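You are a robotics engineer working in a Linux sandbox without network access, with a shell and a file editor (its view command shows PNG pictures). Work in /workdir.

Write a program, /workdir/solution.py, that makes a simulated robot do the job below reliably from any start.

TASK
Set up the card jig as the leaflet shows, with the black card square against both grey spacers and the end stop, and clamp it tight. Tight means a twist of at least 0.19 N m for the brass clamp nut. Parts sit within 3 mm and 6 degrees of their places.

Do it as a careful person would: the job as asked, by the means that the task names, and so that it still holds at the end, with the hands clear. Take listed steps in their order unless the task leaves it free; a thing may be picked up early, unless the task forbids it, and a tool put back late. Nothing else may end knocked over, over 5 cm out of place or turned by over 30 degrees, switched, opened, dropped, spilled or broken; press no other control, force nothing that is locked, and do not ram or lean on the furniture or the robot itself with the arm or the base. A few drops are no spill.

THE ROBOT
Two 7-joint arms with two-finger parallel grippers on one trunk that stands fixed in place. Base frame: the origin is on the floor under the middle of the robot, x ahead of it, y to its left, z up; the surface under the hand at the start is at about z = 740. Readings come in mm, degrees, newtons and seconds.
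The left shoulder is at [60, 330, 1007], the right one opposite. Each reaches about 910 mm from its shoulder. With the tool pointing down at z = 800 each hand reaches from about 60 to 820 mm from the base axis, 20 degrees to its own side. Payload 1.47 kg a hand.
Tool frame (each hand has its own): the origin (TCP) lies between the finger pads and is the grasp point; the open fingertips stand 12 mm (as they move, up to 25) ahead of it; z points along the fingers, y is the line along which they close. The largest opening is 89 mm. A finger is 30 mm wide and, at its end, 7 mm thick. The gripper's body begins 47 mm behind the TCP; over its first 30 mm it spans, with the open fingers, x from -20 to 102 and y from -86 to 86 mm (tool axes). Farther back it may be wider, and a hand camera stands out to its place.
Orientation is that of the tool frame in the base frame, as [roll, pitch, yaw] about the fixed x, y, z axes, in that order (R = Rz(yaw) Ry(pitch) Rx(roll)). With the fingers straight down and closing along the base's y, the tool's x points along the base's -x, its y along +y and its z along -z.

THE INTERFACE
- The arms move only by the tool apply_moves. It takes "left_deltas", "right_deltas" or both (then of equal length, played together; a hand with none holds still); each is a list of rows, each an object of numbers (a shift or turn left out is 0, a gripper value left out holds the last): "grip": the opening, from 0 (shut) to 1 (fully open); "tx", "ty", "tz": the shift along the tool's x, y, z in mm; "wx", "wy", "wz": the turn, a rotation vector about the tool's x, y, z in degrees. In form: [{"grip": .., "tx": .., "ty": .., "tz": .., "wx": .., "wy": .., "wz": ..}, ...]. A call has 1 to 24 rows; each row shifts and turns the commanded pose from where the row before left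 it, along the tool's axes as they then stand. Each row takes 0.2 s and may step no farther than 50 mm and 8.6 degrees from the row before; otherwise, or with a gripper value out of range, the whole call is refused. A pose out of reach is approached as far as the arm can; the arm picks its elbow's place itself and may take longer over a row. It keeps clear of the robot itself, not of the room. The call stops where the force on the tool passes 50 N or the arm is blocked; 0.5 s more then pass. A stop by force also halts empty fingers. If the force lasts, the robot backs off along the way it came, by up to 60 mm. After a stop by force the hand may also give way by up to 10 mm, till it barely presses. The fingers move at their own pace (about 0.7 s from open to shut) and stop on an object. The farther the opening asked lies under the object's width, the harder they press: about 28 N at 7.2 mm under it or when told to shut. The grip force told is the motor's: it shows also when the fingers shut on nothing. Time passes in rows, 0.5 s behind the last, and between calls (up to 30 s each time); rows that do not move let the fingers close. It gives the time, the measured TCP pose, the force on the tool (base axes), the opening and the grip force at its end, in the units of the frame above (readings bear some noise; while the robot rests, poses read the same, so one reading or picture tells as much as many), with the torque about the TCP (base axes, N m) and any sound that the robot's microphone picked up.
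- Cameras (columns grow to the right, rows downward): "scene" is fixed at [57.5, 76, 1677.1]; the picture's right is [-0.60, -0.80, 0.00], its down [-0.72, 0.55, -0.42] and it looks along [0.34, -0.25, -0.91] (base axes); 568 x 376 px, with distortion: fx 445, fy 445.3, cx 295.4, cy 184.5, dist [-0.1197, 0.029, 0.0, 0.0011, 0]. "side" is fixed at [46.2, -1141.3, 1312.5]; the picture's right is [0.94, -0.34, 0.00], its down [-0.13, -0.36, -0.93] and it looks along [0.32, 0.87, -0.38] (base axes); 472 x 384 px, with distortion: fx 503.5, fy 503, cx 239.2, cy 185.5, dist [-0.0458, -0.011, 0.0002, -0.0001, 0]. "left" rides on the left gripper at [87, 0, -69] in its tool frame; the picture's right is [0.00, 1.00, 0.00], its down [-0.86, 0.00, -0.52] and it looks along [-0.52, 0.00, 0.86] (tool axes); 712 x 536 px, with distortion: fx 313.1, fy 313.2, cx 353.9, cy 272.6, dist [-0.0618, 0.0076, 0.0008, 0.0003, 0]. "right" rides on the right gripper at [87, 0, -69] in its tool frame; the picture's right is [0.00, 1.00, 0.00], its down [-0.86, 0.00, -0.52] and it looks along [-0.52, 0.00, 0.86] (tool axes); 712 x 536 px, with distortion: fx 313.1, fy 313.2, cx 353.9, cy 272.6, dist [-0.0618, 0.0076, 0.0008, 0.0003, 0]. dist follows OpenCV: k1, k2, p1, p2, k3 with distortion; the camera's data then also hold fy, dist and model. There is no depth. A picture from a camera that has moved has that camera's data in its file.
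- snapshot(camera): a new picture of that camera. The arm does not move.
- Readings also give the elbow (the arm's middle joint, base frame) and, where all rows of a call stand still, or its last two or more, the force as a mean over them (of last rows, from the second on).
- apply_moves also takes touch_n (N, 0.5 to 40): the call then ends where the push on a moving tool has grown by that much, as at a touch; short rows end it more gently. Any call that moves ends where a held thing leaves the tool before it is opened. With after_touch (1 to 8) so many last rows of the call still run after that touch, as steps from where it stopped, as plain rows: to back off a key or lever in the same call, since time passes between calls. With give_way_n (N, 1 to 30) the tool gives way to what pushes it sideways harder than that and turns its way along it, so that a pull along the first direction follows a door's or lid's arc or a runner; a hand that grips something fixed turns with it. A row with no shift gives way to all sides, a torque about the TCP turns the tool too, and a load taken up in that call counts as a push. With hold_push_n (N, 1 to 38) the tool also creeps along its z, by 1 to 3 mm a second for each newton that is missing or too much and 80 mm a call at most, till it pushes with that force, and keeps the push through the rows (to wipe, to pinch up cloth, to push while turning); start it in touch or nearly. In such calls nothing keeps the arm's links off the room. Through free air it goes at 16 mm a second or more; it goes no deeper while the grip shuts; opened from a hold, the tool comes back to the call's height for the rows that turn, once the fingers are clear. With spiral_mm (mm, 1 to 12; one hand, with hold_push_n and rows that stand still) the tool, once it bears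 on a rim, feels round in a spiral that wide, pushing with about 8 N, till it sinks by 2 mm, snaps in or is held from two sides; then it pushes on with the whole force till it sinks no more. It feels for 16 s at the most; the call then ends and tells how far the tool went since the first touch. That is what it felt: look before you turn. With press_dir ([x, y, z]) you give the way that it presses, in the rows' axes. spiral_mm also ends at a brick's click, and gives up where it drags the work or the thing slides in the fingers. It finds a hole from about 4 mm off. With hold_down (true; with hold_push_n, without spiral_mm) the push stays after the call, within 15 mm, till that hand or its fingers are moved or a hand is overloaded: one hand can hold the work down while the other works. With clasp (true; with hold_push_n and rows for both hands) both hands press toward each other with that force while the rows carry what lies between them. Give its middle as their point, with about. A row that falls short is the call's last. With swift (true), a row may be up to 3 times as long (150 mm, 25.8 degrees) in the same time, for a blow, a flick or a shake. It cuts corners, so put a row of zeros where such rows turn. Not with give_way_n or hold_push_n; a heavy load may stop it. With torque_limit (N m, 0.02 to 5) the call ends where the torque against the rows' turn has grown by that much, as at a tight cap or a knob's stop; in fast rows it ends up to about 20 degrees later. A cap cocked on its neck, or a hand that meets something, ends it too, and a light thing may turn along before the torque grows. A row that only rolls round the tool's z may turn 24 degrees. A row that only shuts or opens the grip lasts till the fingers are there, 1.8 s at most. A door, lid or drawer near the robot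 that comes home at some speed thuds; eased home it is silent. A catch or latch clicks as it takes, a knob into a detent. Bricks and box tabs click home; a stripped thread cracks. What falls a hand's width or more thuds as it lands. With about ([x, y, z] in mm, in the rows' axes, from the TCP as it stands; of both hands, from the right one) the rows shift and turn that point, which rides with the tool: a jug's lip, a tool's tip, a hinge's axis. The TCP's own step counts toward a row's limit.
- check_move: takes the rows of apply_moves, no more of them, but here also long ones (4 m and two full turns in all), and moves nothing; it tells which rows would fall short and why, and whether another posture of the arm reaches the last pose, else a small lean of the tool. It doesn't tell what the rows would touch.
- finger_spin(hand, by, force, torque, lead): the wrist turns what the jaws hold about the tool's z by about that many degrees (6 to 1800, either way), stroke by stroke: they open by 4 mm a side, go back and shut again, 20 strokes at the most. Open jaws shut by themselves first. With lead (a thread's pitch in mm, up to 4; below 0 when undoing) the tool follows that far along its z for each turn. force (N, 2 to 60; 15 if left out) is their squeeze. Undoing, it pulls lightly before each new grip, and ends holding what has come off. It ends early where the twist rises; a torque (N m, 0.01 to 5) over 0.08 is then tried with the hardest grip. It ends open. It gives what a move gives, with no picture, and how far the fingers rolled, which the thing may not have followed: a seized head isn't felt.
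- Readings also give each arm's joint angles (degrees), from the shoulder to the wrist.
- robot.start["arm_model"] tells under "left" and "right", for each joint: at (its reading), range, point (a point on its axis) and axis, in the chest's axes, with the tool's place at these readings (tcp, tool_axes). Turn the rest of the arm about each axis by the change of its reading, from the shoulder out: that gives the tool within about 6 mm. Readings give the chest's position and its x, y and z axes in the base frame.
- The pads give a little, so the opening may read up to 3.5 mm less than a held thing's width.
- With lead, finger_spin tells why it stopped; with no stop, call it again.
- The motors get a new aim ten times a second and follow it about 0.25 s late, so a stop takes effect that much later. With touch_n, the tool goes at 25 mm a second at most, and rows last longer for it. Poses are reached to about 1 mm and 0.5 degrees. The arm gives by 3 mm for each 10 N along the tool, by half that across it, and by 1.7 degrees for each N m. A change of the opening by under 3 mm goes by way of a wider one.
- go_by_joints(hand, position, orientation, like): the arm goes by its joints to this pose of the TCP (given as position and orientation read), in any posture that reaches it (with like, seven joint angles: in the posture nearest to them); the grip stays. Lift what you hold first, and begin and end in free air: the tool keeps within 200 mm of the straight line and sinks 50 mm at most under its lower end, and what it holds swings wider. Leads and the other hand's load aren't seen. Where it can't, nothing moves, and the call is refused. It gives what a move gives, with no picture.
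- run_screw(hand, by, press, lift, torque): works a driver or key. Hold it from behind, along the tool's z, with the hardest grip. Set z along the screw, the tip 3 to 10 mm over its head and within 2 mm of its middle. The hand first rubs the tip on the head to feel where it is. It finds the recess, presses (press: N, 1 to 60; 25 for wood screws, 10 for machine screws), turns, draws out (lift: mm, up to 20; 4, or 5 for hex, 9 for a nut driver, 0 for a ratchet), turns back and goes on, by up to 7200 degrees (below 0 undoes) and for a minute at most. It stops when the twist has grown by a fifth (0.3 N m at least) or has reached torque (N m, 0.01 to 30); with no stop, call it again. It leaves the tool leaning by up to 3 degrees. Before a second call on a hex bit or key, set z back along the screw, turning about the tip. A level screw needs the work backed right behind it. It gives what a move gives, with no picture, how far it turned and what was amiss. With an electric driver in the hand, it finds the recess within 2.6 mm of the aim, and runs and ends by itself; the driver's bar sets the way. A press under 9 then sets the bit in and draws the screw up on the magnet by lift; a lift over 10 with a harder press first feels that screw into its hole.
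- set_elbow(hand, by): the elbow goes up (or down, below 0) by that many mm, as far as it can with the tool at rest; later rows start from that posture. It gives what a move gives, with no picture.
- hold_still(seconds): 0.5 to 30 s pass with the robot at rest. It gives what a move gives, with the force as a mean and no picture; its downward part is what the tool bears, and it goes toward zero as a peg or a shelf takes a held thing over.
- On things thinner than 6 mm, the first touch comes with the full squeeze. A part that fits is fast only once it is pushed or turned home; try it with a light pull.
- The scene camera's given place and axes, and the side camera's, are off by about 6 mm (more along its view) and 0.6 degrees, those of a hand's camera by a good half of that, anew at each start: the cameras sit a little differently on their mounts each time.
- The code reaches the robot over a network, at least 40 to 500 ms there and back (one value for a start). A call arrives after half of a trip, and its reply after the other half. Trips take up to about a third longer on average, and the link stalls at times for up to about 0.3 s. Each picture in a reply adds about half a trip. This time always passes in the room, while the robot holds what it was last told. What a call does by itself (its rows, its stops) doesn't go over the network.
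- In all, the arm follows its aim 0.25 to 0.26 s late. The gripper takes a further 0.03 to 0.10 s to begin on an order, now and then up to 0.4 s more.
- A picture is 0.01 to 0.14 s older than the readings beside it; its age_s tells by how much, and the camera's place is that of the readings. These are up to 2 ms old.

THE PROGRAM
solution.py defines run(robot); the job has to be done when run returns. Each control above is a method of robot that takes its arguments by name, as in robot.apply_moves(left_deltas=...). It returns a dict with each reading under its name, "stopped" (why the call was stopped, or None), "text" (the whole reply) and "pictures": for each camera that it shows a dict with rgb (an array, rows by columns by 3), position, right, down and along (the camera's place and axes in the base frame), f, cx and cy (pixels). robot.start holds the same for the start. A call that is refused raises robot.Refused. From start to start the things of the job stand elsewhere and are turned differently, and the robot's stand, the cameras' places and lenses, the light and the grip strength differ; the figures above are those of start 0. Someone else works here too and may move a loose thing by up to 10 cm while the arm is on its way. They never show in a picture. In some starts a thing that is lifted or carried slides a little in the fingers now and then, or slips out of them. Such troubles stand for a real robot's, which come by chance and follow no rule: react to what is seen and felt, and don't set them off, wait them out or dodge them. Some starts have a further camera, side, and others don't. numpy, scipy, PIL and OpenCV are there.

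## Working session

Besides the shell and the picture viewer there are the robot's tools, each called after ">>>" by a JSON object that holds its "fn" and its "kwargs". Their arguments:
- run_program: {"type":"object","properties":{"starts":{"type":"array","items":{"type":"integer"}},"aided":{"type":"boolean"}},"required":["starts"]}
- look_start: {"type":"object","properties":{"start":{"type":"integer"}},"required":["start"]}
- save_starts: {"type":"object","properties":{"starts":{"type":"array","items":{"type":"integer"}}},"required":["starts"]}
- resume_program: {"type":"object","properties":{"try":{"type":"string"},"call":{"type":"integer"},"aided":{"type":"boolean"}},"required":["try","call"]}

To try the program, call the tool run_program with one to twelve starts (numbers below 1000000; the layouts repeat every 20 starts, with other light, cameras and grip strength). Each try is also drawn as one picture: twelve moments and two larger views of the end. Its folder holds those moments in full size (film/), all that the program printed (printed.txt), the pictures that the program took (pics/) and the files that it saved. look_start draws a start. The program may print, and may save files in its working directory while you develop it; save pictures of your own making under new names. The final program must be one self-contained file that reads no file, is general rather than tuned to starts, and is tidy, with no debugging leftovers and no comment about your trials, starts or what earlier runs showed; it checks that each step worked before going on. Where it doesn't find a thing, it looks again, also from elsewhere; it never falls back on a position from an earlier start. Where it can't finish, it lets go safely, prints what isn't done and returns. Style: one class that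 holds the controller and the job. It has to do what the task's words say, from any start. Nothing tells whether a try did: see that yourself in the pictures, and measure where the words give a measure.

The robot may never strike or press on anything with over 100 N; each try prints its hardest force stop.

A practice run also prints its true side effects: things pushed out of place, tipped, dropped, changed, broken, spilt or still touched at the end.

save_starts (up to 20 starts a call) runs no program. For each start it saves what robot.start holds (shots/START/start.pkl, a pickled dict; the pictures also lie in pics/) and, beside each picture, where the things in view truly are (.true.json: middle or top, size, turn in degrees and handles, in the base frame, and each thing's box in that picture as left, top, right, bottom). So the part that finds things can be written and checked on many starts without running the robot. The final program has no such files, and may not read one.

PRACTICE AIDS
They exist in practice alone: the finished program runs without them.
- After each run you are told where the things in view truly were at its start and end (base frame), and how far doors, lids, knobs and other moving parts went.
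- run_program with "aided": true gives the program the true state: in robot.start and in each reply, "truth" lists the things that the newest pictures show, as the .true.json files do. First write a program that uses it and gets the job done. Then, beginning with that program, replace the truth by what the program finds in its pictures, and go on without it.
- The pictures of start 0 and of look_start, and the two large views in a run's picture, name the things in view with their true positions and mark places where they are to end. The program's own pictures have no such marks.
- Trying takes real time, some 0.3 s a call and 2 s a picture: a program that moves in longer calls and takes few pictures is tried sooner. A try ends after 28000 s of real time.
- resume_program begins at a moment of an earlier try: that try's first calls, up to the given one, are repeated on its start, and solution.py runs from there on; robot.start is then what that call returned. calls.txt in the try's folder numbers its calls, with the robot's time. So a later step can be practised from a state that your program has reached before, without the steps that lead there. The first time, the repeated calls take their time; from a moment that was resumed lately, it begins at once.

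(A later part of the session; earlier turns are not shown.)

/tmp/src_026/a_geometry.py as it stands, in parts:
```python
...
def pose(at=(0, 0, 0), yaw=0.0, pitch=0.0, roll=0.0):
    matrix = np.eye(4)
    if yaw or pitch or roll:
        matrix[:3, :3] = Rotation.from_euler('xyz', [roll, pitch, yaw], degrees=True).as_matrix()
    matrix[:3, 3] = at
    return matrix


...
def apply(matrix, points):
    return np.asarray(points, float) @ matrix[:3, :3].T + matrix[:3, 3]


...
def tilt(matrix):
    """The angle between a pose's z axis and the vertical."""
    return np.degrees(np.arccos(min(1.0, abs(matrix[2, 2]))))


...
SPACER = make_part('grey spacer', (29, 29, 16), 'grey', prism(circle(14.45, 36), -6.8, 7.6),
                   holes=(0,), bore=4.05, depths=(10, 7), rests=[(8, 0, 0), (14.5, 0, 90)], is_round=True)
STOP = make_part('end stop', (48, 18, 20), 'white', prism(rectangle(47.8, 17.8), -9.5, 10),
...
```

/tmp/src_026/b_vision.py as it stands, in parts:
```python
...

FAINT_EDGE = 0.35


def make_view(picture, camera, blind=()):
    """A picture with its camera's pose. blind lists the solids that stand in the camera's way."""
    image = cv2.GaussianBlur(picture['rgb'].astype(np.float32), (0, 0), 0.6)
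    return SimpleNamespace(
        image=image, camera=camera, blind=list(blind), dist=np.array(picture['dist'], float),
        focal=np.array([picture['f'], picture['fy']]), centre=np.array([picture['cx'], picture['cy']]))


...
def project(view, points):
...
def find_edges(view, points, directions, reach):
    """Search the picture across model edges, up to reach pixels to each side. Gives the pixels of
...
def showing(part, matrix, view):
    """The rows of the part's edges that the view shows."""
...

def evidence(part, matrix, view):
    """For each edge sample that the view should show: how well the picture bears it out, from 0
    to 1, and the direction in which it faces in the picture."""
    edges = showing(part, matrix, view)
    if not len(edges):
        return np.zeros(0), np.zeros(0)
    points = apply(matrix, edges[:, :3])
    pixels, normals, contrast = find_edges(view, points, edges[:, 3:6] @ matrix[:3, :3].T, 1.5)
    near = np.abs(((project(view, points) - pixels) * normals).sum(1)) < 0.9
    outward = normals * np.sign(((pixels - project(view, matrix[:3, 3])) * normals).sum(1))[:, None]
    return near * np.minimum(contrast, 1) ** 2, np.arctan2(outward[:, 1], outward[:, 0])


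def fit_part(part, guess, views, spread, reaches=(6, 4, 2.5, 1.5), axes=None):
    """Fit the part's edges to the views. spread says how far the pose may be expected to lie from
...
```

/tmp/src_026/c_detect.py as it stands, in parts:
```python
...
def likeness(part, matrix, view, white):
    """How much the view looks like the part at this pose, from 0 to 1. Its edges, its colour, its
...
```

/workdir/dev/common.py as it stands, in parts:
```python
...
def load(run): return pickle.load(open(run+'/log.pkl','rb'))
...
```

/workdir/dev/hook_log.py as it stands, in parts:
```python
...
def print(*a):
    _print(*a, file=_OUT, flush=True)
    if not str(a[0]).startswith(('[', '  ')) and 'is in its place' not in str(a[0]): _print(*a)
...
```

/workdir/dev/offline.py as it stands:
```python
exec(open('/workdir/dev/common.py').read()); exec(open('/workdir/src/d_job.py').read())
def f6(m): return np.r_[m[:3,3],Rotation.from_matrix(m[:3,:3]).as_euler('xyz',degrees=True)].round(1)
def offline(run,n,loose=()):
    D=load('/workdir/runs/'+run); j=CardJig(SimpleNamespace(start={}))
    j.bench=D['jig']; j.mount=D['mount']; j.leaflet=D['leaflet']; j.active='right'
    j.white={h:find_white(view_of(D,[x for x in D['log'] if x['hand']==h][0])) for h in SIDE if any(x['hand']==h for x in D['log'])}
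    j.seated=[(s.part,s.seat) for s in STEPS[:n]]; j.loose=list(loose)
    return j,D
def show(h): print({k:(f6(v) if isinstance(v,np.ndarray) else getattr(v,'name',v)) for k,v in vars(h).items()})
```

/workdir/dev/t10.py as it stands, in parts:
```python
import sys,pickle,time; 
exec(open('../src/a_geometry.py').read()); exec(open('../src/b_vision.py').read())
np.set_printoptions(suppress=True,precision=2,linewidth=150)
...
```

```bash
cd /workdir; sed -n 318,342p src/a_geometry.py; sed -n 1,400p src/d_job.py
```

```text
        points += product(np.linspace(-8, 8, 5), (half + 13.5,), tip - np.array([9, 17, 25]))   # the rib on its back
        points += product((-15, 0, 15), (half + 15,), (tip - 40,))
        points += product((-20, 20), (half + 42,), (-47, -77))
    points += product((50, 104), (0, 25), (-47, -95))
    points += [(x, y, z) for x, y in circle(48, 8) for z in (-100, -170, -250)]
    points = np.array(points, float)
    return np.vstack([points, points * (1, -1, 1)])


def inside(part, matrix, solids, depth=0):
    """Whether the middle of the part's body lies in one of the solids, by more than this depth."""
    return clearance((matrix @ part.body[0])[None, :3, 3], solids)[0] < -depth


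def same_place(part, one, other):
    """Whether two poses are too near each other to be those of two such parts."""
    return norm(one[:3, 3] - other[:3, 3]) < 22 or inside(part, one, placed(other, part.solids))


def nearest_rest(part, matrix):
    """Which of the part's ways to lie comes nearest to the pose."""
    return max(part.rests, key=lambda rest: rest[2, :3] @ matrix[2, :3])


def pinches(card):

# ---------------------------------------------------------------------------------- the job

CALIBRATION_VIEWS = (((30, 0), 270, 30, 15), ((0, -75), 185, 30, -8), ((0, 75), 190, 40, 8),
                     ((-20, 0), 170, 105, 0), ((0, 0), 200, 160, 25))     # aim, distance, wrist turn, lean
LOOKOUTS = [(10, 0), (0, -130), (0, 140), (110, -80), (110, 120), (110, 450), (-30, 320)]
SPACER_LOOKOUT = (100, 300)     # the spacers are kept on the table beside the next board
CARD_DROP = (-1.5, -4.0, 8.0)   # the card is let go within this of its seat: the fingers just clear spacers and stud
CARD_GAP = 0.5                  # the least gap that a picture can tell from none
CARD_OVERLAP = -2.0             # with less of a gap, the card's edge lies on top of the stop
NUT_TORQUE = 0.27               # N m; safely over the 0.19 that counts as tight
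BLOCKED = 100.0                 # the cost of a pose in which the hand would touch something


class Unfinished(Exception):
    """The job cannot go on; the text says why."""


class CardJig:
    """The controller of both arms, and the job."""

    def __init__(self, robot):
        self.robot = robot
        self.state = robot.start
        self.bench = {}                                         # the bench frame, as each arm reads it
        self.plate = np.eye(4)                                  # where the plate is now
        self.mount = dict.fromkeys(SIDE, CAMERA_MOUNT)
        self.white = {}                                         # for each hand that is calibrated
        self.active = None                                      # the hand that is over the bench
        self.load = None                                        # the hold on the part in that hand
        self.leaflet = []
        self.loose = []                                         # (part, pose) as last seen
        self.seated = []                                        # (part, pose) on the jig
        self.misses = []                                        # (hand, tool pose) where a grip or a move failed
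        self.fumbles = 0                                        # grips that have failed in a row

    # ------------------------------------------------------------------ the arms

    def tool(self, hand):
        roll, pitch, yaw = self.state[hand + '_orientation']
        return inverse(self.bench[hand]) @ pose(self.state[hand + '_position'], yaw, pitch, roll)

    def opening(self, hand):
        return self.state[hand + '_width']

    def shoulder(self, hand):
        return apply(inverse(self.bench[hand]), (60, 330 * SIDE[hand], 1007))

    def bearing(self, hand, point):
        x, y, _ = point - self.shoulder(hand)
        return np.degrees(np.arctan2(y, x))

    def wrist_turn(self, hand, tool):
        """Where the last joint stands in its range of one turn. At both ends of that range the
        camera points at the arm's own shoulder; the elbow can make up for some 25 degrees more."""
        return SIDE[hand] * (heading(tool) - self.bearing(hand, tool[:3, 3])) % 360

    def stretch(self, hand, tool):
        """The distance from shoulder to wrist; the straight arm spans 649 mm."""
        wrist = apply(tool, (0, 0, -247)) - self.shoulder(hand)
        along = wrist @ tool[:3, 2]
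        return np.hypot(along, norm(wrist - along * tool[:3, 2]) - 76)

    def turn_toward(self, hand, start, goal):
        """The turn about the vertical from start to goal that the wrist can make."""
        joint = self.state[hand + '_joint angles'][6] + 180
        now = joint + wrap(self.wrist_turn(hand, start) - joint)
        ends = self.wrist_turn(hand, goal) + np.array([-360, 0, 360])
        end = min(ends[(ends > -15) & (ends < 375)], key=lambda value: abs(value - now))
        swing = wrap(self.bearing(hand, goal[:3, 3]) - self.bearing(hand, start[:3, 3]))
        return SIDE[hand] * (end - now) + swing

    def nearer_hand(self, point):
        return min(SIDE, key=lambda hand: norm(self.shoulder(hand) - point) - 60 * (hand == self.active))

    # ------------------------------------------------------------------ moving

    def send(self, hand, rows, **options):
        """Play rows; False if the robot stopped them."""
        for first in range(0, len(rows), 24):
            self.state = self.robot.apply_moves(**{hand + '_deltas': rows[first:first + 24]}, **options)
            if self.state['stopped']:
                return False
        return True

    def move(self, hand, goal, pace=35.0, turn=None, opening=None, **options):
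        """Go straight to a pose, by pace mm a row; False if the robot stopped on the way."""
        start = self.tool(hand)
        way = [start] + between(start, goal, pace, turn)
        rows = [dict(zip(('tx', 'ty', 'tz', 'wx', 'wy', 'wz'), step_of(inverse(last) @ here).tolist()))
                for last, here in zip(way, way[1:])]
        if opening is not None:
            rows[0]['grip'] = min(1.0, float(opening) / FULL_OPENING)
        return self.send(hand, rows, **options)

    def shift(self, hand, by, pace=35.0, **options):
        return self.move(hand, pose(by) @ self.tool(hand), pace, **options)

    def settle(self, hand, goal, within):
        """Correct the error that a move has left; False if the robot stopped."""
        for _ in range(5):
            error = goal[:3, 3] - self.tool(hand)[:3, 3]
            if norm(error[:2]) < within and abs(error[2]) < 1.5:
                break
            if not self.shift(hand, 0.7 * error, 5):
                return False
        return True

    def grip(self, hand, opening):
        self.send(hand, [{'grip': float(np.clip(opening / FULL_OPENING, 0, 1))}])

    def rise(self, hand, height):
        """Go straight up to at least this height; False if the robot stopped."""
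        lack = height - self.tool(hand)[2, 3]
        return lack < 2 or self.shift(hand, (0, 0, lack), 11 if self.load else 25)

    def is_folded(self, hand):
        """Whether the arm is in a posture that brings a joint to its end somewhere over the bench:
        with the upper arm turned over backward, or the wrist bent the other way."""
        _, lean, twist, _, roll, bend, _ = self.state[hand + '_joint angles']
        return max(lean, twist) < 0 or bend < 5 or max(abs(twist), abs(roll)) > 110

    def unfold(self, hand):
        """Swing the arm, high above the bench, into the posture in which it leans forward."""
        if self.rise(hand, 240) and self.tool(hand)[2, 3] > 130:
            bearing = self.bearing(hand, np.zeros(3))
            turn = float(np.clip(self.wrist_turn(hand, self.tool(hand)), 40, 320))
            spot = apply(pose(self.shoulder(hand) * (1, 1, 0), bearing), (460, 0, 230))
            goal = self.bench[hand] @ downward(spot, bearing + SIDE[hand] * turn)
            with suppress(self.robot.Refused):
                self.state = self.robot.go_by_joints(
                    hand=hand, position=goal[:3, 3].tolist(),
                    orientation=Rotation.from_matrix(goal[:3, :3]).as_euler('xyz', degrees=True).tolist(),
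                    like=[float(-SIDE[hand] * bearing - 35), 15, 40, 105, -10, 65, turn - 175])

    def travel(self, hand, goal, opening=None):
        """Go to a pose over the things on the bench; False if the hand did not get there."""
        if self.active != hand:
            self.park('left' if hand == 'right' else 'right')
            self.active = hand
        points = hand_points(self.opening(hand), opening or self.opening(hand))
        if self.load:
            points = np.vstack([points, apply(self.load.held, self.load.part.edges[::2, :3])])
        solids = self.obstacles() + [UNSEEN]
        for attempt in range(3):
            if attempt == 2 or self.is_folded(hand):
                self.unfold(hand)
            start = self.tool(hand)
            turn = self.turn_toward(hand, start, goal)
            for height in range(20, 240, 8):
                up, over = (raised(end, max(0.0, height - end[2, 3])) for end in (start, goal))
                swept = np.vstack([apply(tool, points) for tool in [up] + between(up, over, 12, turn)])
                if clearance(swept, solids).min() > 9:
                    break
            if not (self.rise(hand, height) and self.move(hand, over, 22 if self.load else 40, turn, opening)):
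                return False
            if apart(self.tool(hand), over) < 6:
                return over[2, 3] < goal[2, 3] + 2 or self.move(hand, goal, 10, touch_n=10)
        return False

    def park(self, hand):
        """Take a hand up and away to its own side."""
        side, plate = SIDE[hand], self.bench[hand][:3, 3]
        if tilt(self.tool(hand)) > 30:
            self.unfold(hand)
        self.rise(hand, 130)
        spot = apply(inverse(self.bench[hand]), (330, side * max(330, 370 + side * plate[1]), plate[2] + 290))
        goal = downward(spot, self.bearing(hand, spot) + side * 40)
        self.move(hand, goal, 45, self.turn_toward(hand, self.tool(hand), goal))

    # ------------------------------------------------------------------ looking

    def look(self, hand):
        picture = self.robot.snapshot(camera=hand)['pictures'][hand]
        tool = self.tool(hand)
        return make_view(picture, tool @ self.mount[hand], placed(tool, hand_solids(self.opening(hand))))

    def look_at(self, hand, point, distance, turn=25.0, lean=12.0):
        """Picture a point from above, with the wrist at the given place in its range."""
        bearing = self.bearing(hand, point)
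        sight = np.array([-np.sin(np.radians(22)), 0, np.cos(np.radians(22))])
        about = downward((0, 0, 0), bearing + SIDE[hand] * turn, lean) @ pose(-CAMERA_MOUNT[:3, 3] - distance * sight)
        for toward_shoulder in range(0, 45, 4):
            goal = pose(point, bearing) @ pose(pitch=-toward_shoulder) @ pose(yaw=-bearing) @ about
            gap = clearance(apply(goal, hand_points(FULL_OPENING, FULL_OPENING)), self.obstacles()).min()
            if self.stretch(hand, goal) < 625 and gap > 12:
                break
        self.travel(hand, goal, None if self.load else FULL_OPENING)
        self.state = self.robot.hold_still(seconds=0.5)
        return self.look(hand)

    def find_plate(self):
        """Place the jig roughly, from the first pictures or else from new ones."""
        pictures = self.state['pictures']
        score, plate = max((spot_plate(fixed_view(pictures[name])) for name in ('scene', 'right', 'left')),
                           key=lambda result: result[0])
        lookouts = [(430, -100), (430, -350), (430, 150), (580, -100)]
        while score < 0.75:
            if not lookouts:
                raise Unfinished('the jig plate was not found')
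            self.bench = dict.fromkeys(SIDE, pose((*lookouts.pop(0), PLATE_HEIGHT)))
            view = self.look_at(self.nearer_hand(np.zeros(3)), np.zeros(3), 420)
            score, plate = spot_plate(reframed(view, self.bench['right']))
        self.bench = dict.fromkeys(SIDE, plate)

    def ready(self, hand):
        """Before a hand's first work, measure the plate and the camera's mount with it."""
        if hand in self.white:
            return hand
        for _ in range(3):
            views = [self.look_at(hand, apply(self.plate, (*aim, 0)), *stance) for aim, *stance in CALIBRATION_VIEWS]
            score, plate = spot_plate(reframed(views[0], self.bench[hand]))
            plate = inverse(self.bench[hand]) @ plate if score > 0.75 and not self.white else self.plate
            correction, plate, support = fit_plate(views, plate, calibrating=True)
            if support > 0.7:
                break
        else:
            raise Unfinished('the jig plate could not be measured')
        error = plate @ inverse(self.plate)
        measured = self.bench[hand] @ error
        self.bench.update({arm: measured for arm in SIDE if arm not in self.white})
        self.mount[hand] = self.mount[hand] @ correction
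        views = [reframed(view, inverse(error)) for view in views[:3]]
        for view in views:
            view.camera = view.camera @ correction
        self.white[hand] = find_white(views[0])
        self.leaflet = self.leaflet or find_leaflet(views)
        for view in reversed(views):
            self.scan(hand, view)
        return hand

    def follow_plate(self, hand, view):
        """The plate lies loose on its board. If the view doesn't show it in its place, look for it
        from above and take the new place over; True if that was needed."""
        def fit(guess):
            on_top = placed(guess @ inverse(self.plate), self.solids(self.seated))
            if self.load:
                on_top += placed(self.tool(hand) @ self.load.held, self.load.part.solids)
            _, plate, support = fit_plate([behind(view, on_top)], guess)
            return pose((*plate[:2, 3], 0), step_of(plate)[5]), support

        plate, support = fit(self.plate)
        if support > 0.8 and apart(plate, self.plate) < 1.6:
            return False
        for turn in (25, 115, 205):
            view = self.look_at(hand, self.plate[:3, 3], 270, turn)
            plate, support = fit(self.plate)
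            if support < 0.8:
                plate, support = fit(inverse(self.bench[hand]) @ spot_plate(reframed(view, self.bench[hand]))[1])
            if support > 0.7:
                shift, self.plate = plate @ inverse(self.plate), plate
                self.seated = [(part, shift @ matrix) for part, matrix in self.seated]
                if self.load:
                    self.load.target = shift @ self.load.target
                return True
        raise Unfinished('the jig plate is no longer seen')

    def solids(self, things, but=None):
        """The solids of (part, pose) pairs, but for the one at the given pose."""
        return [solid for part, matrix in things for solid in placed(matrix, part.solids)
                if but is None or norm(matrix[:3, 3] - but[:3, 3]) > 8]

    def obstacles(self, but=None):
        jig = placed(self.plate, [PLATE] + PIN_SOLIDS) + self.solids(self.seated)
        return FIXTURES + self.leaflet + jig + self.solids(self.loose, but)

    def floors(self):
        """What a loose part may lie on."""
        blocks = [(part, matrix) for part, matrix in self.seated if part not in (CARD, NUT)]
        return SURFACES + placed(self.plate, [PLATE]) + self.solids(blocks)

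    def scan(self, hand, view, sought=None, bar=SURE):
        """Bring the list of loose parts up to date with a view; gives the poses of the sought kind."""
        wanted = list(dict.fromkeys(step.part for step in STEPS[len(self.seated):]))
        taken = POSTS + NEIGHBOURS + self.leaflet + self.solids(self.seated)
        reach = 0.9 * view.camera[2, 3]
        found = survey(wanted, sought, view, self.white[hand], reach, self.floors(), taken, bar)

        def stands(part, matrix):
            """Whether an earlier sighting still holds."""
            gone = part is sought and norm(matrix[:2, 3] - aim_of(view)) < reach - 40 and in_sight(
                view, apply(matrix, part.edges[:, :3])).all()
            return not gone and not any(other is part and same_place(part, matrix, place) for other, place in found)

        self.loose = found + [thing for thing in self.loose if thing[0] in wanted and stands(*thing)]
        return [matrix for part, matrix in found if part is sought]

    def forget(self, part, matrix):
        """Strike whatever was thought to lie in the place of this part."""
        self.loose = [(other, place) for other, place in self.loose if not (
            same_place(part, place, matrix) if other is part else inside(other, place, placed(matrix, part.solids)))]

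    def inspect(self, part, expected, bar):
        """Measure the part near its expected pose from two close views. Gives its pose and the views, or None."""
        point = expected[:3, 3]
        hand = self.ready(self.nearer_hand(point))
        aside = apply(pose(yaw=self.bearing(hand, point)), (0, -50 * np.sign(point[1]), 0))
        views, guesses = [], []
        for aim in (point + aside, point):
            views.append(self.look_at(hand, aim, 185))
            guesses += [guess for guess in self.scan(hand, views[-1], part, bar) if norm(guess[:2, 3] - point[:2]) < 50]
        others = self.solids(self.seated) + self.solids([thing for thing in self.loose if thing[0] is not part])
        fits = [fit_resting(part, guess, [behind(view, others) for view in views], self.floors())
                for guess in guesses or [expected]]
        matrix, support = max(fits, key=lambda fit: fit[1] - 0.005 * norm(fit[0][:2, 3] - point[:2]))
        if support < (bar - 0.1 if guesses else 0.8):
            return None
        self.forget(part, matrix)
        self.loose.append((part, matrix))
        return matrix, views

    def search(self, part, lookouts, bar, turn):
        """Follow up each sighting of a part of this kind; with none, look from the next lookout."""
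        misses = 0
        while misses < 5:
            known = [matrix for other, matrix in self.loose if other is part]
            if known:
                matrix = min(known, key=lambda matrix: norm(matrix[:3, 3]))
                result = self.inspect(part, matrix, bar)
                if result:
                    return result
                misses += 1
                self.forget(part, matrix)
                lookouts = [matrix[:2, 3]] + lookouts
            if not lookouts:
                break
            point, lookouts = np.array([*lookouts[0], BOARD_TOP]), lookouts[1:]
            hand = self.ready(self.nearer_hand(point))
            self.scan(hand, self.look_at(hand, point, 270, turn + 20 * misses), part, bar)
        return None

    def locate(self, part):
        """Find a loose part of this kind: where it was last seen, else round there, else anywhere.
        If that fails, search once more from another side, and follow up fainter likenesses."""
        last_seen = [matrix[:2, 3] for other, matrix in self.loose if other is part]
        lookouts = [SPACER_LOOKOUT] + LOOKOUTS if part is SPACER else LOOKOUTS + [SPACER_LOOKOUT]
        result = self.search(part, lookouts, SURE, 25) or self.search(part, last_seen + lookouts, DOUBTFUL, 100)
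        if not result:
            raise Unfinished(f'the {part.name} was not found')
        return result

    # ------------------------------------------------------------------ planning a hold

    def effort(self, hand, tool, points, solids, limit=np.inf):
        """How awkward a pose is for the hand: BLOCKED or more if it touches something. Beyond the
        limit, the figure is not worked out in full."""
        stretch = self.stretch(hand, tool)
        if not 220 < stretch < 642:
            return np.inf
        twist = abs(self.wrist_turn(hand, tool) - 180) + 2 * max(0.0, tilt(tool) - 20)
        cost = 0.5 * max(0.0, stretch - 615, 295 - stretch) + 0.15 * max(0.0, twist - 165) + 2 * (1 - tool[1, 1])
        if tilt(tool) > 30:     # the wrist lies low: keep it off the trunk, the other arm and all that stands up
            x, y, _ = apply(self.bench[hand] @ tool, (0, 0, -247))
            cost += 0.5 * max(0.0, 280 - np.hypot(x, y), -SIDE[hand] * y - 160)
            solids = solids + CROWDED
        cost += 8 * sum(other == hand and apart(tool, missed) < 35 for other, missed in self.misses)
        if cost < limit:
            gap = clearance(apply(tool, points), solids).min()
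            cost += 3 * max(0.0, 4 - gap) + BLOCKED * (gap < 1)
        return cost

    def best_target(self, hold, targets, solids, limit=np.inf):
        """The easiest of the poses to bring a held part to, and its cost. Where the hand would meet
        the board before the part does, the part has to be dropped from that much higher."""
        points, grasp = hand_points(hold.across, hold.across + hold.part.play), inverse(hold.held)
        best = targets[0]
        for target in targets:
            tool = target @ grasp
            drop = max(0.0, BOARD_TOP + 4 - (points @ tool[2, :3]).min() - tool[2, 3])
            cost = 0.5 * drop ** 2
            if cost < limit:
                cost += self.effort(hold.hand, raised(tool, drop), points, solids, limit - cost)
            if cost < limit:
                best, limit = raised(target, drop), cost
        return best, limit

    def plan(self, part, matrix, targets, purpose):
        """The easiest hold by which the part can be taken from its pose and put at one of the
        targets; None if there is none."""
        solids = self.obstacles(matrix)
        best, least = None, BLOCKED
        for way in sorted(holds(part, matrix, purpose), key=lambda way: way.cost):
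            if way.cost >= least:
                break
            if clearance(apply(inverse(way.held), hand_points(way.across, way.across)), part.solids).min() < 0:
                continue
            tool = matrix @ inverse(way.held)
            for hand, room in product(SIDE, (7, 3.5)):
                hold = SimpleNamespace(part=part, hand=hand, room=room, **vars(way))
                points = hand_points(hold.across, min(hold.across + 2 * room, FULL_OPENING))
                hold.cost += 3 * ((room < 7) != hold.pinch) + (hand != self.active)
                hold.cost += self.effort(hand, raised(tool, 2 * hold.pinch), points, solids, least - hold.cost)
                if hold.cost < least:
                    hold.target, cost = self.best_target(hold, targets, solids, least - hold.cost)
                    if cost < least - hold.cost:
                        best, least = hold, hold.cost + cost
        return best

    def free_places(self, part, lie, but=None):
        """The part's given pose, at any yaw, just over the roomiest places on the board. The card
```

```bash
cd /workdir; sed -n 400,790p src/d_job.py
```

```text
        """The part's given pose, at any yaw, just over the roomiest places on the board. The card
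        goes back on to its posts."""
        if part is CARD:
            return [pose((*CARD_REST[0][:2, 3], 3), yaw) for yaw in (0, 180)]
        frame, half, _ = BOARD
        places = ground_grid((-80, -170), (81, 171), BOARD_TOP, 10).reshape(-1, 3)
        standing = [solid for solid in self.obstacles(but) if solid[0][2, 3] + solid[1][2] > BOARD_TOP + 1]
        room = np.minimum(clearance(places + (0, 0, 4), standing), (half - np.abs(places - frame[:3, 3]))[:, :2].min(1))
        targets = []
        while not targets or room.max() > 38:
            place = places[room.argmax()]
            targets += [pose(place + (0, 0, 3), yaw) @ lie for yaw in range(0, 360, 30)]
            room[norm(places - place, axis=1) < 50] = 0
        return targets

    # ------------------------------------------------------------------ handling a part

    def holding(self):
        hold = self.load
        return -5 < self.opening(hold.hand) - hold.across < 4 and self.state[hold.hand + '_grasp_force'] > 0.8

    def take(self, hold, matrix, views):
        """Look once more from just above the part, then grip it; False if that failed."""
        part, hand = hold.part, self.ready(hold.hand)
        tool = matrix @ inverse(hold.held)
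        self.misses.append((hand, tool))
        self.fumbles += 1
        if not self.travel(hand, tool @ pose((0, 0, -32)), hold.across + 2 * hold.room):
            return False
        others = self.solids(self.seated) + self.solids(self.loose, matrix)
        views = [behind(view, others) for view in views + [self.look(hand)]]
        seen, _ = fit_resting(part, matrix, views, self.floors())
        seen, support = fit_part(part, seen, views[-1:], (2, 2, 0.1, 0.1, 0.1, 2), (4, 2.5, 1.5))
        if support < 0.55:
            return False
        tool = seen @ inverse(hold.held)
        above = tool @ pose((0, 0, -16))
        if self.move(hand, above, 8, touch_n=6) and self.settle(hand, above, 0.8):
            self.move(hand, raised(tool, -5 * hold.pinch), 2, touch_n=3)
        if apart(self.tool(hand), tool) < 4.5:
            hold.held = inverse(self.tool(hand)) @ seen
            if hold.pinch:
                self.pinch_up(hand)
            else:
                self.grip(hand, 0)
            self.load = hold
            if self.holding():
                hold.held = squeezed(part, hold.held)
                self.misses.pop()
                self.fumbles = 0
                self.forget(part, matrix)
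                self.draw_clear(seen)
                return True
            self.load = None
            self.grip(hand, hold.across + 2 * hold.room)
        self.move(hand, self.tool(hand) @ pose((0, 0, -35)), 12)
        return False

    def pinch_up(self, hand):
        """Close gently on a card, with the fingertips on the surface under it, and lift it off."""
        still = [{'tz': 0.0}] * 4
        self.send(hand, still + [{'grip': float(CARD.size[1] - 3) / FULL_OPENING}] + still, hold_push_n=3)
        self.shift(hand, (0, 0, 6), 2)

    def draw_clear(self, matrix):
        """Slide a gripped part out from under the card's overhang, so that lifting it leaves the card."""
        for card in [place for part, place in self.loose if part is CARD]:
            outline = apply(inverse(card) @ matrix, self.load.part.edges[:, :3])
            under = outline[(np.abs(outline[:, :2]) < CARD.size[:2] / 2 + 3).all(1) & (outline[:, 2] < 3)]
            if len(under):
                depths = CARD.size[:2] / 2 + 6 - np.abs(under[:, :2]).min(0)
                axis = depths.argmin()
                away = card[:2, axis] * np.sign(under[:, axis].mean())
                self.shift(self.load.hand, (*(away * depths[axis]), 0.5), 3, touch_n=15)

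    def measure_hold(self, view):
        """See how the part sits in the fingers, as it may have slid; False if it is not seen there."""
        hold = self.load
        tool = self.tool(hold.hand)
        slides = sorted(product((0, -4, 4), (0, 4, 8), (0, -12, 12)), key=lambda slide: np.abs(slide) @ (1, 1, 0.3))
        best, best_support = None, 0.35
        for x, z, pitch in slides:
            guess = pose((x, 0, z)) @ turned(hold.held, pose(pitch=pitch))
            matrix, support = fit_part(hold.part, tool @ guess, [view], (3, 0.7, 1.5, 0.3, 2.5, 0.3), axes=tool)
            if support > best_support + 0.1:
                best, best_support = matrix, support
            if best_support > 0.75:
                break
        if best is not None:
            hold.held = inverse(tool) @ best
        return best is not None

    def carry(self, height):
        """Bring the held part to this height over its target, and look at it. Gives the view, or
        None if the part is lost or cannot get there."""
        hold = self.load
        if self.travel(hold.hand, raised(hold.target, height) @ inverse(hold.held)) and self.holding():
            view = self.look(hold.hand)
            if self.measure_hold(view):
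                return view
        return None

    def line_up(self, height):
        """Bring the held part to this height over its seat, wherever the plate now is; False if that
        failed, or if the nut turns out to be upside down."""
        hold = self.load
        view = self.carry(height)
        if view and self.follow_plate(hold.hand, view):
            view = self.holding() and self.carry(height)
        return bool(view) and not (hold.part is NUT and shows_hub(self.tool(hold.hand) @ hold.held, view, 0.45))

    def let_go(self):
        """Open the fingers and draw them back. Gives the part's pose as it was let go."""
        hold, self.load = self.load, None
        matrix = self.tool(hold.hand) @ hold.held
        self.grip(hold.hand, hold.across + hold.part.play)
        self.move(hold.hand, self.tool(hold.hand) @ pose((0, 0, -35)), 8)
        return matrix

    def set_down(self, targets):
        """Put the held part down at the easiest of these poses, to be taken anew."""
        hold = self.load
        for _ in range(3):
            hold.target, _ = self.best_target(hold, targets, self.obstacles())
            if self.carry(12) or not self.holding():
                break
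            self.misses.append((hold.hand, hold.target @ inverse(hold.held)))
        if self.holding():
            height = (self.tool(hold.hand) @ hold.held)[2, 3] - hold.target[2, 3]
            self.shift(hold.hand, (0, 0, -height - 10), 2, touch_n=3)
        self.release()

    def release(self):
        """Let go of a part that is not at its seat, or of nothing if it has slipped out."""
        part = self.load.part
        matrix = self.let_go()
        matrix[2, 3] = max(floor_under(matrix[None, :3, 3], self.floors())[0], TABLE_TOP) + part.size[2] / 2
        self.loose.append((part, matrix))

    def give_up_hold(self):
        """Be rid of the held part safely after a failed move."""
        hold = self.load
        if self.holding():
            lie = nearest_rest(hold.part, self.tool(hold.hand) @ hold.held)
            self.set_down(self.free_places(hold.part, lie))
        else:
            print(f'The {hold.part.name} slipped out of the fingers.')
            self.release()

    def push_clear(self, part, matrix):
        """With the shut fingers, push a part that they cannot get round to where it has more room."""
        outline = apply(matrix, part.edges[::3, :3])
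        middle, floor = outline.mean(0), outline[:, 2].min()
        points, solids = hand_points(0, 0), self.obstacles(matrix)
        standing = [solid for solid in solids if solid[0][2, 3] + solid[1][2] > floor + 3]
        pushes = []
        for yaw in range(0, 360, 15):
            way = pose(yaw=yaw)[:3, 0]
            room = [clearance(outline + along * way, standing).min() for along in range(0, 26, 5)]
            ground = floor_under(middle + 25 * way + np.c_[circle(20, 8), np.zeros(8)], self.floors()).min()
            cost = 10 * (room[0] - min(room)) + max(0, 16 - room[-1]) + max(0, floor - 3 - ground)
            for hand, turn, lift in product(SIDE, range(0, 360, 90), (2, 0.6 * np.ptp(outline[:, 2]))):
                back = ((middle - outline) @ way).max() + (11 if turn % 180 else 18)
                start = downward((*(middle - back * way)[:2], floor + lift + fingertip(0)), yaw + turn)
                effort = max(self.effort(hand, pose(along * way) @ start, points, solids) for along in (0, 14, 28))
                pushes.append((cost + effort + 0.3 * lift, hand, start, way))
        cost, hand, start, way = min(pushes, key=lambda push: push[0])
        if cost > BLOCKED:
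            raise Unfinished(f'the fingers cannot get at the {part.name}')
        self.misses.append((hand, start))
        self.fumbles = 0
        if self.travel(self.ready(hand), raised(start, 30), opening=1) and self.settle(hand, raised(start, 30), 0.8):
            self.move(hand, raised(start, -3 * (part is CARD)), 2, touch_n=2)
            self.shift(hand, 28 * way, 2, touch_n=6)
            self.shift(hand, (0, 0, 30) - 3 * way, 4)
        self.forget(part, matrix)
        self.loose.append((part, pose(25 * way) @ matrix))

    def rearrange(self, part, matrix, views):
        """Turn a part that lies on its side, or move one that cannot go to its seat from where it lies."""
        lie, hold = nearest_rest(part, matrix), None
        if lie is not part.rests[0]:
            targets = [target for tipped in tippings(part, lie) for target in self.free_places(part, tipped, matrix)]
            hold = self.plan(part, matrix, targets, 'righting')
        if not hold:
            targets = self.free_places(part, lie, matrix)
            hold = self.plan(part, matrix, targets, 'moving')
        if not hold:
            self.push_clear(part, matrix)
        elif self.take(hold, matrix, views):
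            self.set_down(targets)

    # ------------------------------------------------------------------ the steps

    def push_on_pins(self, step):
        """Lower the held part on to its pins; False if it did not go on."""
        hold = self.load
        hand = hold.hand
        for _ in range(3):
            if not self.line_up(step.rise + 10):
                return False
            goal = hold.target @ inverse(hold.held)
            if clearance(apply(goal, hand_points(hold.across, hold.across)), self.obstacles()).min() < -2:
                return False
            above = raised(goal, step.rise + 2.5)
            if self.move(hand, above, 3, touch_n=10) and self.settle(hand, above, 0.4):
                self.shift(hand, (0, 0, goal[2, 3] - self.tool(hand)[2, 3] - 3), 1.5, touch_n=9)
            for feeling in ({}, {'spiral_mm': 4}):
                if self.holding() and self.tool(hand)[2, 3] - goal[2, 3] > step.home:
                    down = -self.tool(hand)[2, :3]
                    self.send(hand, [{'tz': 0.0}] * 3, hold_push_n=12, press_dir=down.tolist(), **feeling)
            if self.holding() and self.tool(hand)[2, 3] - goal[2, 3] < step.home:
                return True
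        return False

    def lay_card(self, step):
        """Lower the held card on to the riser, a little short of the spacers and the end stop."""
        hold = self.load
        if not self.line_up(10):
            return False
        goal = hold.target @ inverse(hold.held)
        if self.settle(hold.hand, raised(goal, 10), 0.5) and self.move(hold.hand, raised(goal, 2), 2, touch_n=4):
            self.settle(hold.hand, raised(goal, 2), 0.5)
            self.shift(hold.hand, (0, 0, -13), 1, touch_n=2.5)
        return self.holding() and self.tool(hold.hand)[2, 3] - goal[2, 3] < 1

    def slide_card(self, card, spot, strokes, press=3):
        """Press the shut fingertips on a spot of the card and slide it by strokes of x, y and yaw.
        Where the card is held up, the fingertips slip on over it."""
        hand = self.ready(self.nearer_hand(spot))
        heights = apply(card, CARD.edges[:, :3])[:, 2]
        points, solids = hand_points(0, 0), self.obstacles(card)
        touches = [downward((*spot[:2], heights.max() + fingertip(0)), yaw) for yaw in range(0, 360, 30)]
        touch = min(touches, key=lambda tool: self.effort(hand, tool, points, solids))
        if self.travel(hand, raised(touch, 14), opening=1):
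            self.shift(hand, (0, 0, -20 - np.ptp(heights)), 2, touch_n=2)
            for x, y, yaw in strokes:
                self.move(hand, pose((x, y, 0)) @ turned(self.tool(hand), pose(yaw=yaw)), 1, hold_push_n=press)
            self.shift(hand, (0, 0, 25), 4)

    def slide_card_home(self, card):
        """Slide a card that has come down askew on the riser to where it would have been laid;
        False if too little of it is over the riser for that."""
        seat = self.plate @ STEPS[CARD_STEP].seat
        spot = apply(seat, np.clip(apply(inverse(seat), card[:3, 3]), (-20, -14, 0), (20, 10, 0)))
        on_card = apply(inverse(card), spot) * (1, 1, 0)
        turn = wrap(2 * step_of(inverse(card) @ seat)[5]) / 2
        if (np.abs(on_card[:2]) > CARD.size[:2] / 2 - 4).any() or abs(turn) > 50:
            return False
        home = pose((*seat[:2, 3] + np.array(CARD_DROP[:2]) - (2, 0), 0), turn) @ pose(-card[:3, 3] * (1, 1, 0))
        self.slide_card(card, spot, [(*(apply(home, spot) - spot)[:2], turn)])
        self.forget(CARD, card)
        self.loose.append((CARD, seat))
        return True

    def is_seated(self, step, matrix):
        """Whether a pose is that of the step's part on its pins, or of the card on the riser."""
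        error = inverse(self.plate @ step.seat) @ matrix
        turn = 0 if step.part.is_round else abs(step_of(error)[5])
        turn = min(turn, 180 - turn) if step.part.symmetric else turn
        if step.part is CARD:
            return norm(error[:2, 3]) < 12 and abs(error[2, 3]) < 1.5 and tilt(matrix) < 2.5 and turn < 8
        return norm(error[:2, 3]) < 2.5 and -2 < error[2, 3] < step.home and tilt(matrix) < 5 and turn < 4

    def place(self, step):
        """Get the step's part to its seat, whatever happens to it on the way."""
        part = step.part
        turns = range(0, 360, 15) if part.is_round else (0, 180) if part.symmetric else (0,)
        seats = [pose(CARD_DROP if part is CARD else (0, 0, 0)) @ step.seat @ pose(yaw=turn) for turn in turns]
        for _ in range(14):
            matrix, views = self.locate(part)
            if self.is_seated(step, matrix):
                self.forget(part, matrix)
                return matrix
            if part is CARD and self.slide_card_home(matrix):
                continue
            upright = nearest_rest(part, matrix) is part.rests[0]
            hold = self.plan(part, matrix, [self.plate @ seat for seat in seats], 'seating') if upright else None
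            if self.fumbles > 3:
                self.push_clear(part, matrix)
            elif not hold:
                self.rearrange(part, matrix, views)
            elif self.take(hold, matrix, views):
                if not (self.lay_card if part is CARD else self.push_on_pins)(step):
                    self.give_up_hold()
                    continue
                matrix = self.let_go()
                matrix[2, 3] = matrix[2, 3] if part is NUT else step.seat[2, 3]
                view = behind(self.look(hold.hand), self.solids(self.seated))
                self.follow_plate(hold.hand, behind(view, placed(matrix, part.solids)))
                matrix, support = fit_part(part, matrix, [view], (1.5, 1.5, 1.5, 0.5, 0.5, 2))
                if support > 0.55 and self.is_seated(step, matrix):
                    return matrix
                self.loose.append((part, matrix))
        raise Unfinished(f'the {part.name} could not be put in its place')

    def measure_gaps(self):
        """Look at the card on the riser. Gives its gaps to the spacers and the end stop."""
        hand = self.ready(self.nearer_hand(np.zeros(3)))
        for turn in (25, 60, 100):
            view = self.look_at(hand, self.plate[:3, 3], 160, turn)
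            self.follow_plate(hand, view)
            view = behind(view, self.solids(self.seated[CARD_STEP + 1:]))
            for i, (part, matrix) in enumerate(self.seated[1:CARD_STEP + 1], 1):
                matrix, support = fit_part(part, matrix, [view], (3, 3, 0.2, 0.1, 0.1, 3), (10, 6, 3, 1.5))
                if part is CARD and support < 0.8:
                    shifts = [pose((x, y, 0)) for x in (0, -6, -12) for y in (0, -5, -10, -15, -20)]
                    matrix, support = max((fit_resting(part, shift @ matrix, [view], self.floors())
                                           for shift in shifts), key=lambda fit: fit[1])
                if support > 0.55:
                    self.seated[i] = part, matrix
                    if part is CARD:
                        return card_gaps(matrix, self.seated)
        raise Unfinished('the card is no longer seen on the riser')

    def square_card(self):
        """Slide the card up to the spacers, along them to the end stop, and against the spacers
        again, till it is seen to touch all three. An edge that lies on one of them is drawn off first."""
        for press in (3, 4, 6, 8):
            gaps = self.measure_gaps()
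            if CARD_OVERLAP < min(gaps) and max(gaps) < CARD_GAP:
                return
            card, seat = self.seated[CARD_STEP][1], self.plate @ STEPS[CARD_STEP].seat
            x, y, _ = seat[:3, 3] - card[:3, 3]
            strokes = [(0, y + 3, 0), (x + 3, 1.5, 0), (0, 3, 0)]
            if min(gaps) < CARD_OVERLAP:
                strokes = [(x - 4, y - 5, 0), (0, 8, 0), (7, 1.5, 0), (0, 3, 0)]
            spot = np.maximum(card[:3, 3], seat[:3, 3] - 7) + (0, 1, 0)
            self.slide_card(card, spot, strokes, press)
            self.seated[CARD_STEP] = CARD, seat
        self.check_card()

    def check_card(self):
        gaps = self.measure_gaps()
        if min(gaps) < CARD_OVERLAP or max(gaps) > 2 * CARD_GAP:
            raise Unfinished('the card is not square against the spacers and the end stop')

    def tighten(self):
        """Run the nut down its stud and tighten it."""
        seat = self.plate @ STEPS[-1].seat
        hand = self.ready(self.nearer_hand(seat[:3, 3]))
        yaw = self.bearing(hand, seat[:3, 3]) + SIDE[hand] * 180 + 75
        height = self.seated[-1][1][2, 3]
        for _ in range(3):
            tool = downward((*seat[:2, 3], height - 2 + fingertip(NUT.size[0])), yaw)
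            tight = False
            if self.travel(hand, raised(tool, 22), NUT.size[0] + 12) and self.settle(hand, raised(tool, 22), 0.5):
                self.move(hand, tool, 3, touch_n=5)
                self.settle(hand, tool, 0.5)
                for _ in range(6):
                    self.state = self.robot.finger_spin(hand=hand, by=1800, lead=1.0, torque=NUT_TORQUE)
                    if self.state['stopped']:
                        tight = 'torque asked for' in self.state['stopped']
                        break
                self.grip(hand, NUT.size[0] + 14)
                self.shift(hand, (0, 0, 35), 8)
            view = self.look(hand)
            self.follow_plate(hand, view)
            seat = self.plate @ STEPS[-1].seat
            fits = [fit_part(NUT, raised(seat, rise), [view], (0.6, 0.6, 3, 0.1, 0.1, 0.1)) for rise in (0, 3, 6)]
            nut, support = max(fits, key=lambda fit: fit[1])
            height = nut[2, 3] if support > 0.5 else seat[2, 3] + 1
            self.seated[-1] = NUT, raised(seat, height - seat[2, 3])
            if tight and support > 0.5 and height < seat[2, 3] + 2:
                return
        raise Unfinished('the nut is not tight')

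    def run(self):
        try:
            self.find_plate()
            self.ready('right')
            for step in STEPS:
                matrix = self.place(step)
                self.seated.append((step.part, matrix if step.part in (CARD, NUT) else self.plate @ step.seat))
                print(f'The {step.part.name} is in its place.')
                if step.part in (CARD, NUT):
                    self.square_card()
            self.tighten()
            self.check_card()
            print('The card is square and clamped tight.')
        except (Unfinished, self.robot.Refused) as problem:
            if self.load:
                self.give_up_hold()
            left = [step.part.name for step in STEPS[len(self.seated):]] + ['clamping']
            print(f'Not finished: {problem}. Still to do: {", ".join(left)}.')
        if self.active:
            self.park(self.active)


def run(robot):
    CardJig(robot).run()
```

```bash
cd /workdir; cat dev/t54.py; echo ------; cat dev/t55.py; echo -----; cat dev/b2.sh; echo ----; cat dev/common.py; ls -la /tmp/spacers.pkl; ls dev; ls dev/bench | wc -l
```

```text
exec(open('/workdir/dev/offline.py').read())
out=[]
for r in sorted(glob.glob('/workdir/runs/02[0346]_*'))+sorted(glob.glob('/workdir/runs/019_*')):
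    D=load(r); whites={}; n=0
    for i,e in enumerate(D['log']):
        h=e['hand']
        if h not in whites: whites[h]=find_white(view_of(D,e))
        if e['nseated'] not in (1,2) or e['load'] or e['by'][0] not in('look_at','take'): continue
        v=view_of(D,e)
        for t in e['truth'] or []:
            if t['name']!='grey spacer' or t['tilt']>3: continue
            c=apply(inverse(D['jig'][h]),t['centre'])
            if c[2]>0 or norm(c[:2]-aim_of(v))>0.9*v.camera[2,3]-35 or not in_sight(v,c+np.c_[circle(15,8),np.zeros(8)]).all(): continue
            if n<7: out.append((r[-12:],i,e['by'][:2],e['pic'],v.camera,v.blind,whites[h],c)); n+=1
pickle.dump(out,open('/tmp/spacers.pkl','wb')); print(len(out))
------
exec(open('/workdir/dev/offline.py').read())
data=pickle.load(open('/tmp/spacers.pkl','rb'))[::3]
views=[(make_view(d[3],d[4],d[5]),d[7]) for d in data]; del data
def trial(r,b,top,bot):
    p=make_part('s',(29,29,16),'grey',prism(circle(r,36),bot,top),holes=(0,),bore=b,depths=(10,7),rests=[(8,0,0)],is_round=True)
    s=[];z=[]
    for v,c in views:
        m,x=fit_part(p,pose((*c[:2],-12 if c[2]<-8 else -4)),[v],(2,2,.2,.05,.05,1)); s.append(x)
        z.append(fit_part(p,m,[v],(2,2,3,.05,.05,1))[0][2,3]-m[2,3])
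    print(r,b,top,bot,np.round([np.mean(s),*np.percentile(s,[0,10,50]),np.mean(z),np.std(z)],3),flush=True)
for a in [(14.45,4.05,7.6,-6.8),(14.45,3.8,7.6,-6.8),(14.45,3.55,7.6,-6.8),(14.3,3.8,7.6,-6.8),(14.15,3.8,7.6,-6.8),(14.3,3.8,8,-7.4)]: trial(*a)
-----
#!/bin/sh
cd /workdir; export OMP_NUM_THREADS=1 OPENBLAS_NUM_THREADS=1
python dev/bench.py 0 "${1:-*}" > dev/o0 2>&1 & python dev/bench.py 1 "${1:-*}" > dev/o1 2>&1; wait
cat dev/o0 dev/o1 | sed 's/array//g;s/  */ /g;s/np.float64//g' | sort | cut -c1-${2:-420}
----
import sys,pickle,time,json,glob
for f in ('a_geometry','b_vision','c_detect'): exec(open(f'/workdir/src/{f}.py').read())
np.set_printoptions(suppress=True,precision=2,linewidth=170)
PN = {'end stop': STOP, 'toe clamp': CLAMP, 'brass clamp nut': NUT, 'riser block': RISER, 'metal card': CARD, 'grey spacer': SPACER}
SURVEY=sorted(glob.glob('/workdir/runs/00[67]_start*'))
def load(run): return pickle.load(open(run+'/log.pkl','rb'))
def view_of(D,e,jig=None,mount=None):
    h=e['hand']; jig=D['jig'][h] if jig is None else jig; mount=D['mount'][h] if mount is None else mount
    tool=inverse(jig)@e['jig']@e['tool']
    return make_view(e['pic'],tool@mount,placed(tool,hand_solids(e['w'])))
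def montage(ims,out,cols,sc=1.0,labels=None):
    o=[]
    for i,im in enumerate(ims):
        im=cv2.resize(np.ascontiguousarray(np.clip(im,0,255).astype(np.uint8)[::-1,::-1,::-1]),None,fx=sc,fy=sc,interpolation=cv2.INTER_CUBIC if sc>1 else cv2.INTER_AREA)
        if labels: cv2.putText(im,str(labels[i]),(5,15),0,0.5,(0,0,255),1)
        o.append(im)
    while len(o)%cols: o.append(o[0]*0)
    cv2.imwrite(out,np.vstack([np.hstack(o[i:i+cols]) for i in range(0,len(o),cols)]))
def true_pose(part, t):
    if part is CLAMP: return pose(t['centre'], t['yaw'], -t['tilt'] if t['tilt'] < 45 else 0, 90 if t['tilt'] > 45 else 0)
    return pose(t['centre'], t['yaw'] + (90 if part in (RISER, CARD) else 0))
def crop(v,m,p,half=None,n=260,dots=True):
    half=half or p.size[0]*0.5+16
    c=project(v,m[:3,3]); d=norm(v.camera[:3,3]-m[:3,3]); r=half*313/d
    gx,gy=np.meshgrid(np.linspace(-r,r,n),np.linspace(-r,r,n))
    im=np.clip(sample(v,np.dstack([gx+c[0],gy+c[1]])),0,255).astype(np.uint8).copy()
    E=showing(p,m,v)
    if dots and len(E):
        for q,w in zip(project(v,apply(m,E[:,:3])),evidence(p,m,v)[0]):
            u=(q-c+r)/(2*r)*(n-1); cv2.circle(im,(int(u[0]+.5),int(u[1]+.5)),1,(0,255,0) if w>.5 else (255,0,0),-1)
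    return im
-rw-r--r-- 1 agent agent 347478684 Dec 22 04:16 /tmp/spacers.pkl
F.pkl
a.png
b.png
b2.sh
base.py
bench
bench.py
build.sh
bv.py
cam.py
cards0.pkl
cards1.pkl
common.py
corr0.npy
d_job_old.py
drop.py
edge.py
hook_aid.py
hook_drop.py
hook_finger.py
hook_flat.py
hook_log.py
hook_pinch.py
hook_reach.py
hook_resume.py
hook_survey.py
l.sh
m0.png
m1.png
mkbench.py
mkresume.py
mont.py
nutpairs.pkl
nutsets.pkl
o.png
o0
o1
o1.png
o2
offline.py
pv.py
rows0.pkl
rows1.pkl
src_013
src_019
t1.py
t10.py
t11.py
t12.py
t13.py
t14.py
t15.py
t16.py
t17.py
t18.py
t19.py
t2.py
t20.py
t21.py
t22.py
t23.py
t24.py
t25.py
t3.py
t30.py
t31.py
t32.py
t33.py
t34.py
t35.py
t36.py
t37.py
t38.py
t39.py
t4.py
t40.py
t41.py
t42.py
t43.py
t44.py
t45.py
t46.py
t47.py
t48.py
t49.py
t5.py
t50.py
t51.py
t52.py
t53.py
t54.py
t55.py
t6.py
t7.py
t8.py
t9.py
tab.py
tc.py
tr.py
v.py
255
```

```bash
cd /workdir; python - <<'E'
import re
p='src/b_vision.py'; s=open(p).read()
s=s.replace('''def evidence(part, matrix, view):
    """For each edge sample that the view should show: how well the picture bears it out, from 0
    to 1, and the direction in which it faces in the picture."""
    edges = showing(part, matrix, view)
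    if not len(edges):
        return np.zeros(0), np.zeros(0)
    points = apply(matrix, edges[:, :3])
    pixels, normals, contrast = find_edges(view, points, edges[:, 3:6] @ matrix[:3, :3].T, 1.5)
    near = np.abs(((project(view, points) - pixels) * normals).sum(1)) < 0.9
''','''def match_edges(part, matrix, edges, view, reach):
    """find_edges for rows of a part's edges. Less contrast will do for a standing spacer, which has
    nearly the table's colour."""
    pixels, normals, contrast = find_edges(view, apply(matrix, edges[:, :3]), edges[:, 3:6] @ matrix[:3, :3].T, reach)
    return pixels, normals, contrast * (GAIN if part is SPACER and tilt(matrix) < 12 else 1)


def evidence(part, matrix, view):
    """For each edge sample that the view should show: how well the picture bears it out, from 0
    to 1, and the direction in which it faces in the picture."""
    edges = showing(part, matrix, view)
    if not len(edges):
        return np.zeros(0), np.zeros(0)
    pixels, normals, contrast = match_edges(part, matrix, edges, view, 1.5)
    near = np.abs(((project(view, apply(matrix, edges[:, :3])) - pixels) * normals).sum(1)) < 0.9
''')
s=s.replace('''                pixels, normals, contrast = find_edges(
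                    view, apply(matrix, edges[:, :3]), edges[:, 3:6] @ matrix[:3, :3].T, reach)
''','''                pixels, normals, contrast = match_edges(part, matrix, edges, view, reach)
''')
s=s.replace("FAINT_EDGE = 0.35\n","FAINT_EDGE = 0.35\nGAIN = 1.6\n")
open(p,'w').write(s)
p='src/a_geometry.py'; s=open(p).read()
s=s.replace("holes=(0,), bore=4.05,","holes=(0,), bore=3.8,")
open(p,'w').write(s)
E
cat > dev/t56.py <<'E'
exec(open('/workdir/dev/offline.py').read())
data=pickle.load(open('/tmp/spacers.pkl','rb'))[int(sys.argv[1])::2]
views=[(make_view(d[3],d[4],d[5]),d[7],d[6],d[0],d[1]) for d in data]; del data
rng=np.random.default_rng(0)
for GAIN in (1,1.4,1.8,2.4):
    s=[];l=[];f=[];e=[]
    rng=np.random.default_rng(0)
    for v,c,w,r,i in views:
        z=-12 if c[2]<-8 else -4
        m,x=fit_part(SPACER,pose((*c[:2],z)),[v],(2,2,.2,.05,.05,1)); s.append(x); e.append(norm(m[:2,3]-c[:2]))
        l.append(likeness(SPACER,m,v,w))
        a=rng.uniform(0,6.28); g=pose((c[0]+45*np.cos(a),c[1]+45*np.sin(a),z))
        f.append(fit_part(SPACER,g,[v],(4,4,2,.3,.3,6))[1])
    print(GAIN,'sup',np.round([np.mean(s),*np.percentile(s,[0,3,10,50])],2),'like',np.round(np.percentile(l,[0,3,10,50]),2),'false',np.round(np.percentile(f,[50,90,97,100]),2),'err',np.round(np.percentile(e,[50,90,100]),2),flush=True)
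E
export OMP_NUM_THREADS=1 OPENBLAS_NUM_THREADS=1; (timeout 500 python dev/t56.py 0 > dev/o0 2>&1); cat dev/o0
```

```text
1 sup [0.83 0.   0.62 0.69 0.85] like [0.07 0.62 0.69 0.85] false [0.   0.1  0.17 0.71] err [0.5  0.89 2.08]
1.4 sup [0.87 0.07 0.67 0.73 0.89] like [0.07 0.67 0.73 0.89] false [0.   0.14 0.19 0.81] err [0.5  0.91 2.08]
1.8 sup [0.88 0.14 0.69 0.75 0.89] like [0.14 0.69 0.75 0.89] false [0.   0.17 0.22 0.87] err [0.5  0.91 2.08]
2.4 sup [0.88 0.15 0.7  0.77 0.9 ] like [0.15 0.7  0.77 0.9 ] false [0.   0.19 0.27 0.89] err [0.5  0.91 2.08]
```

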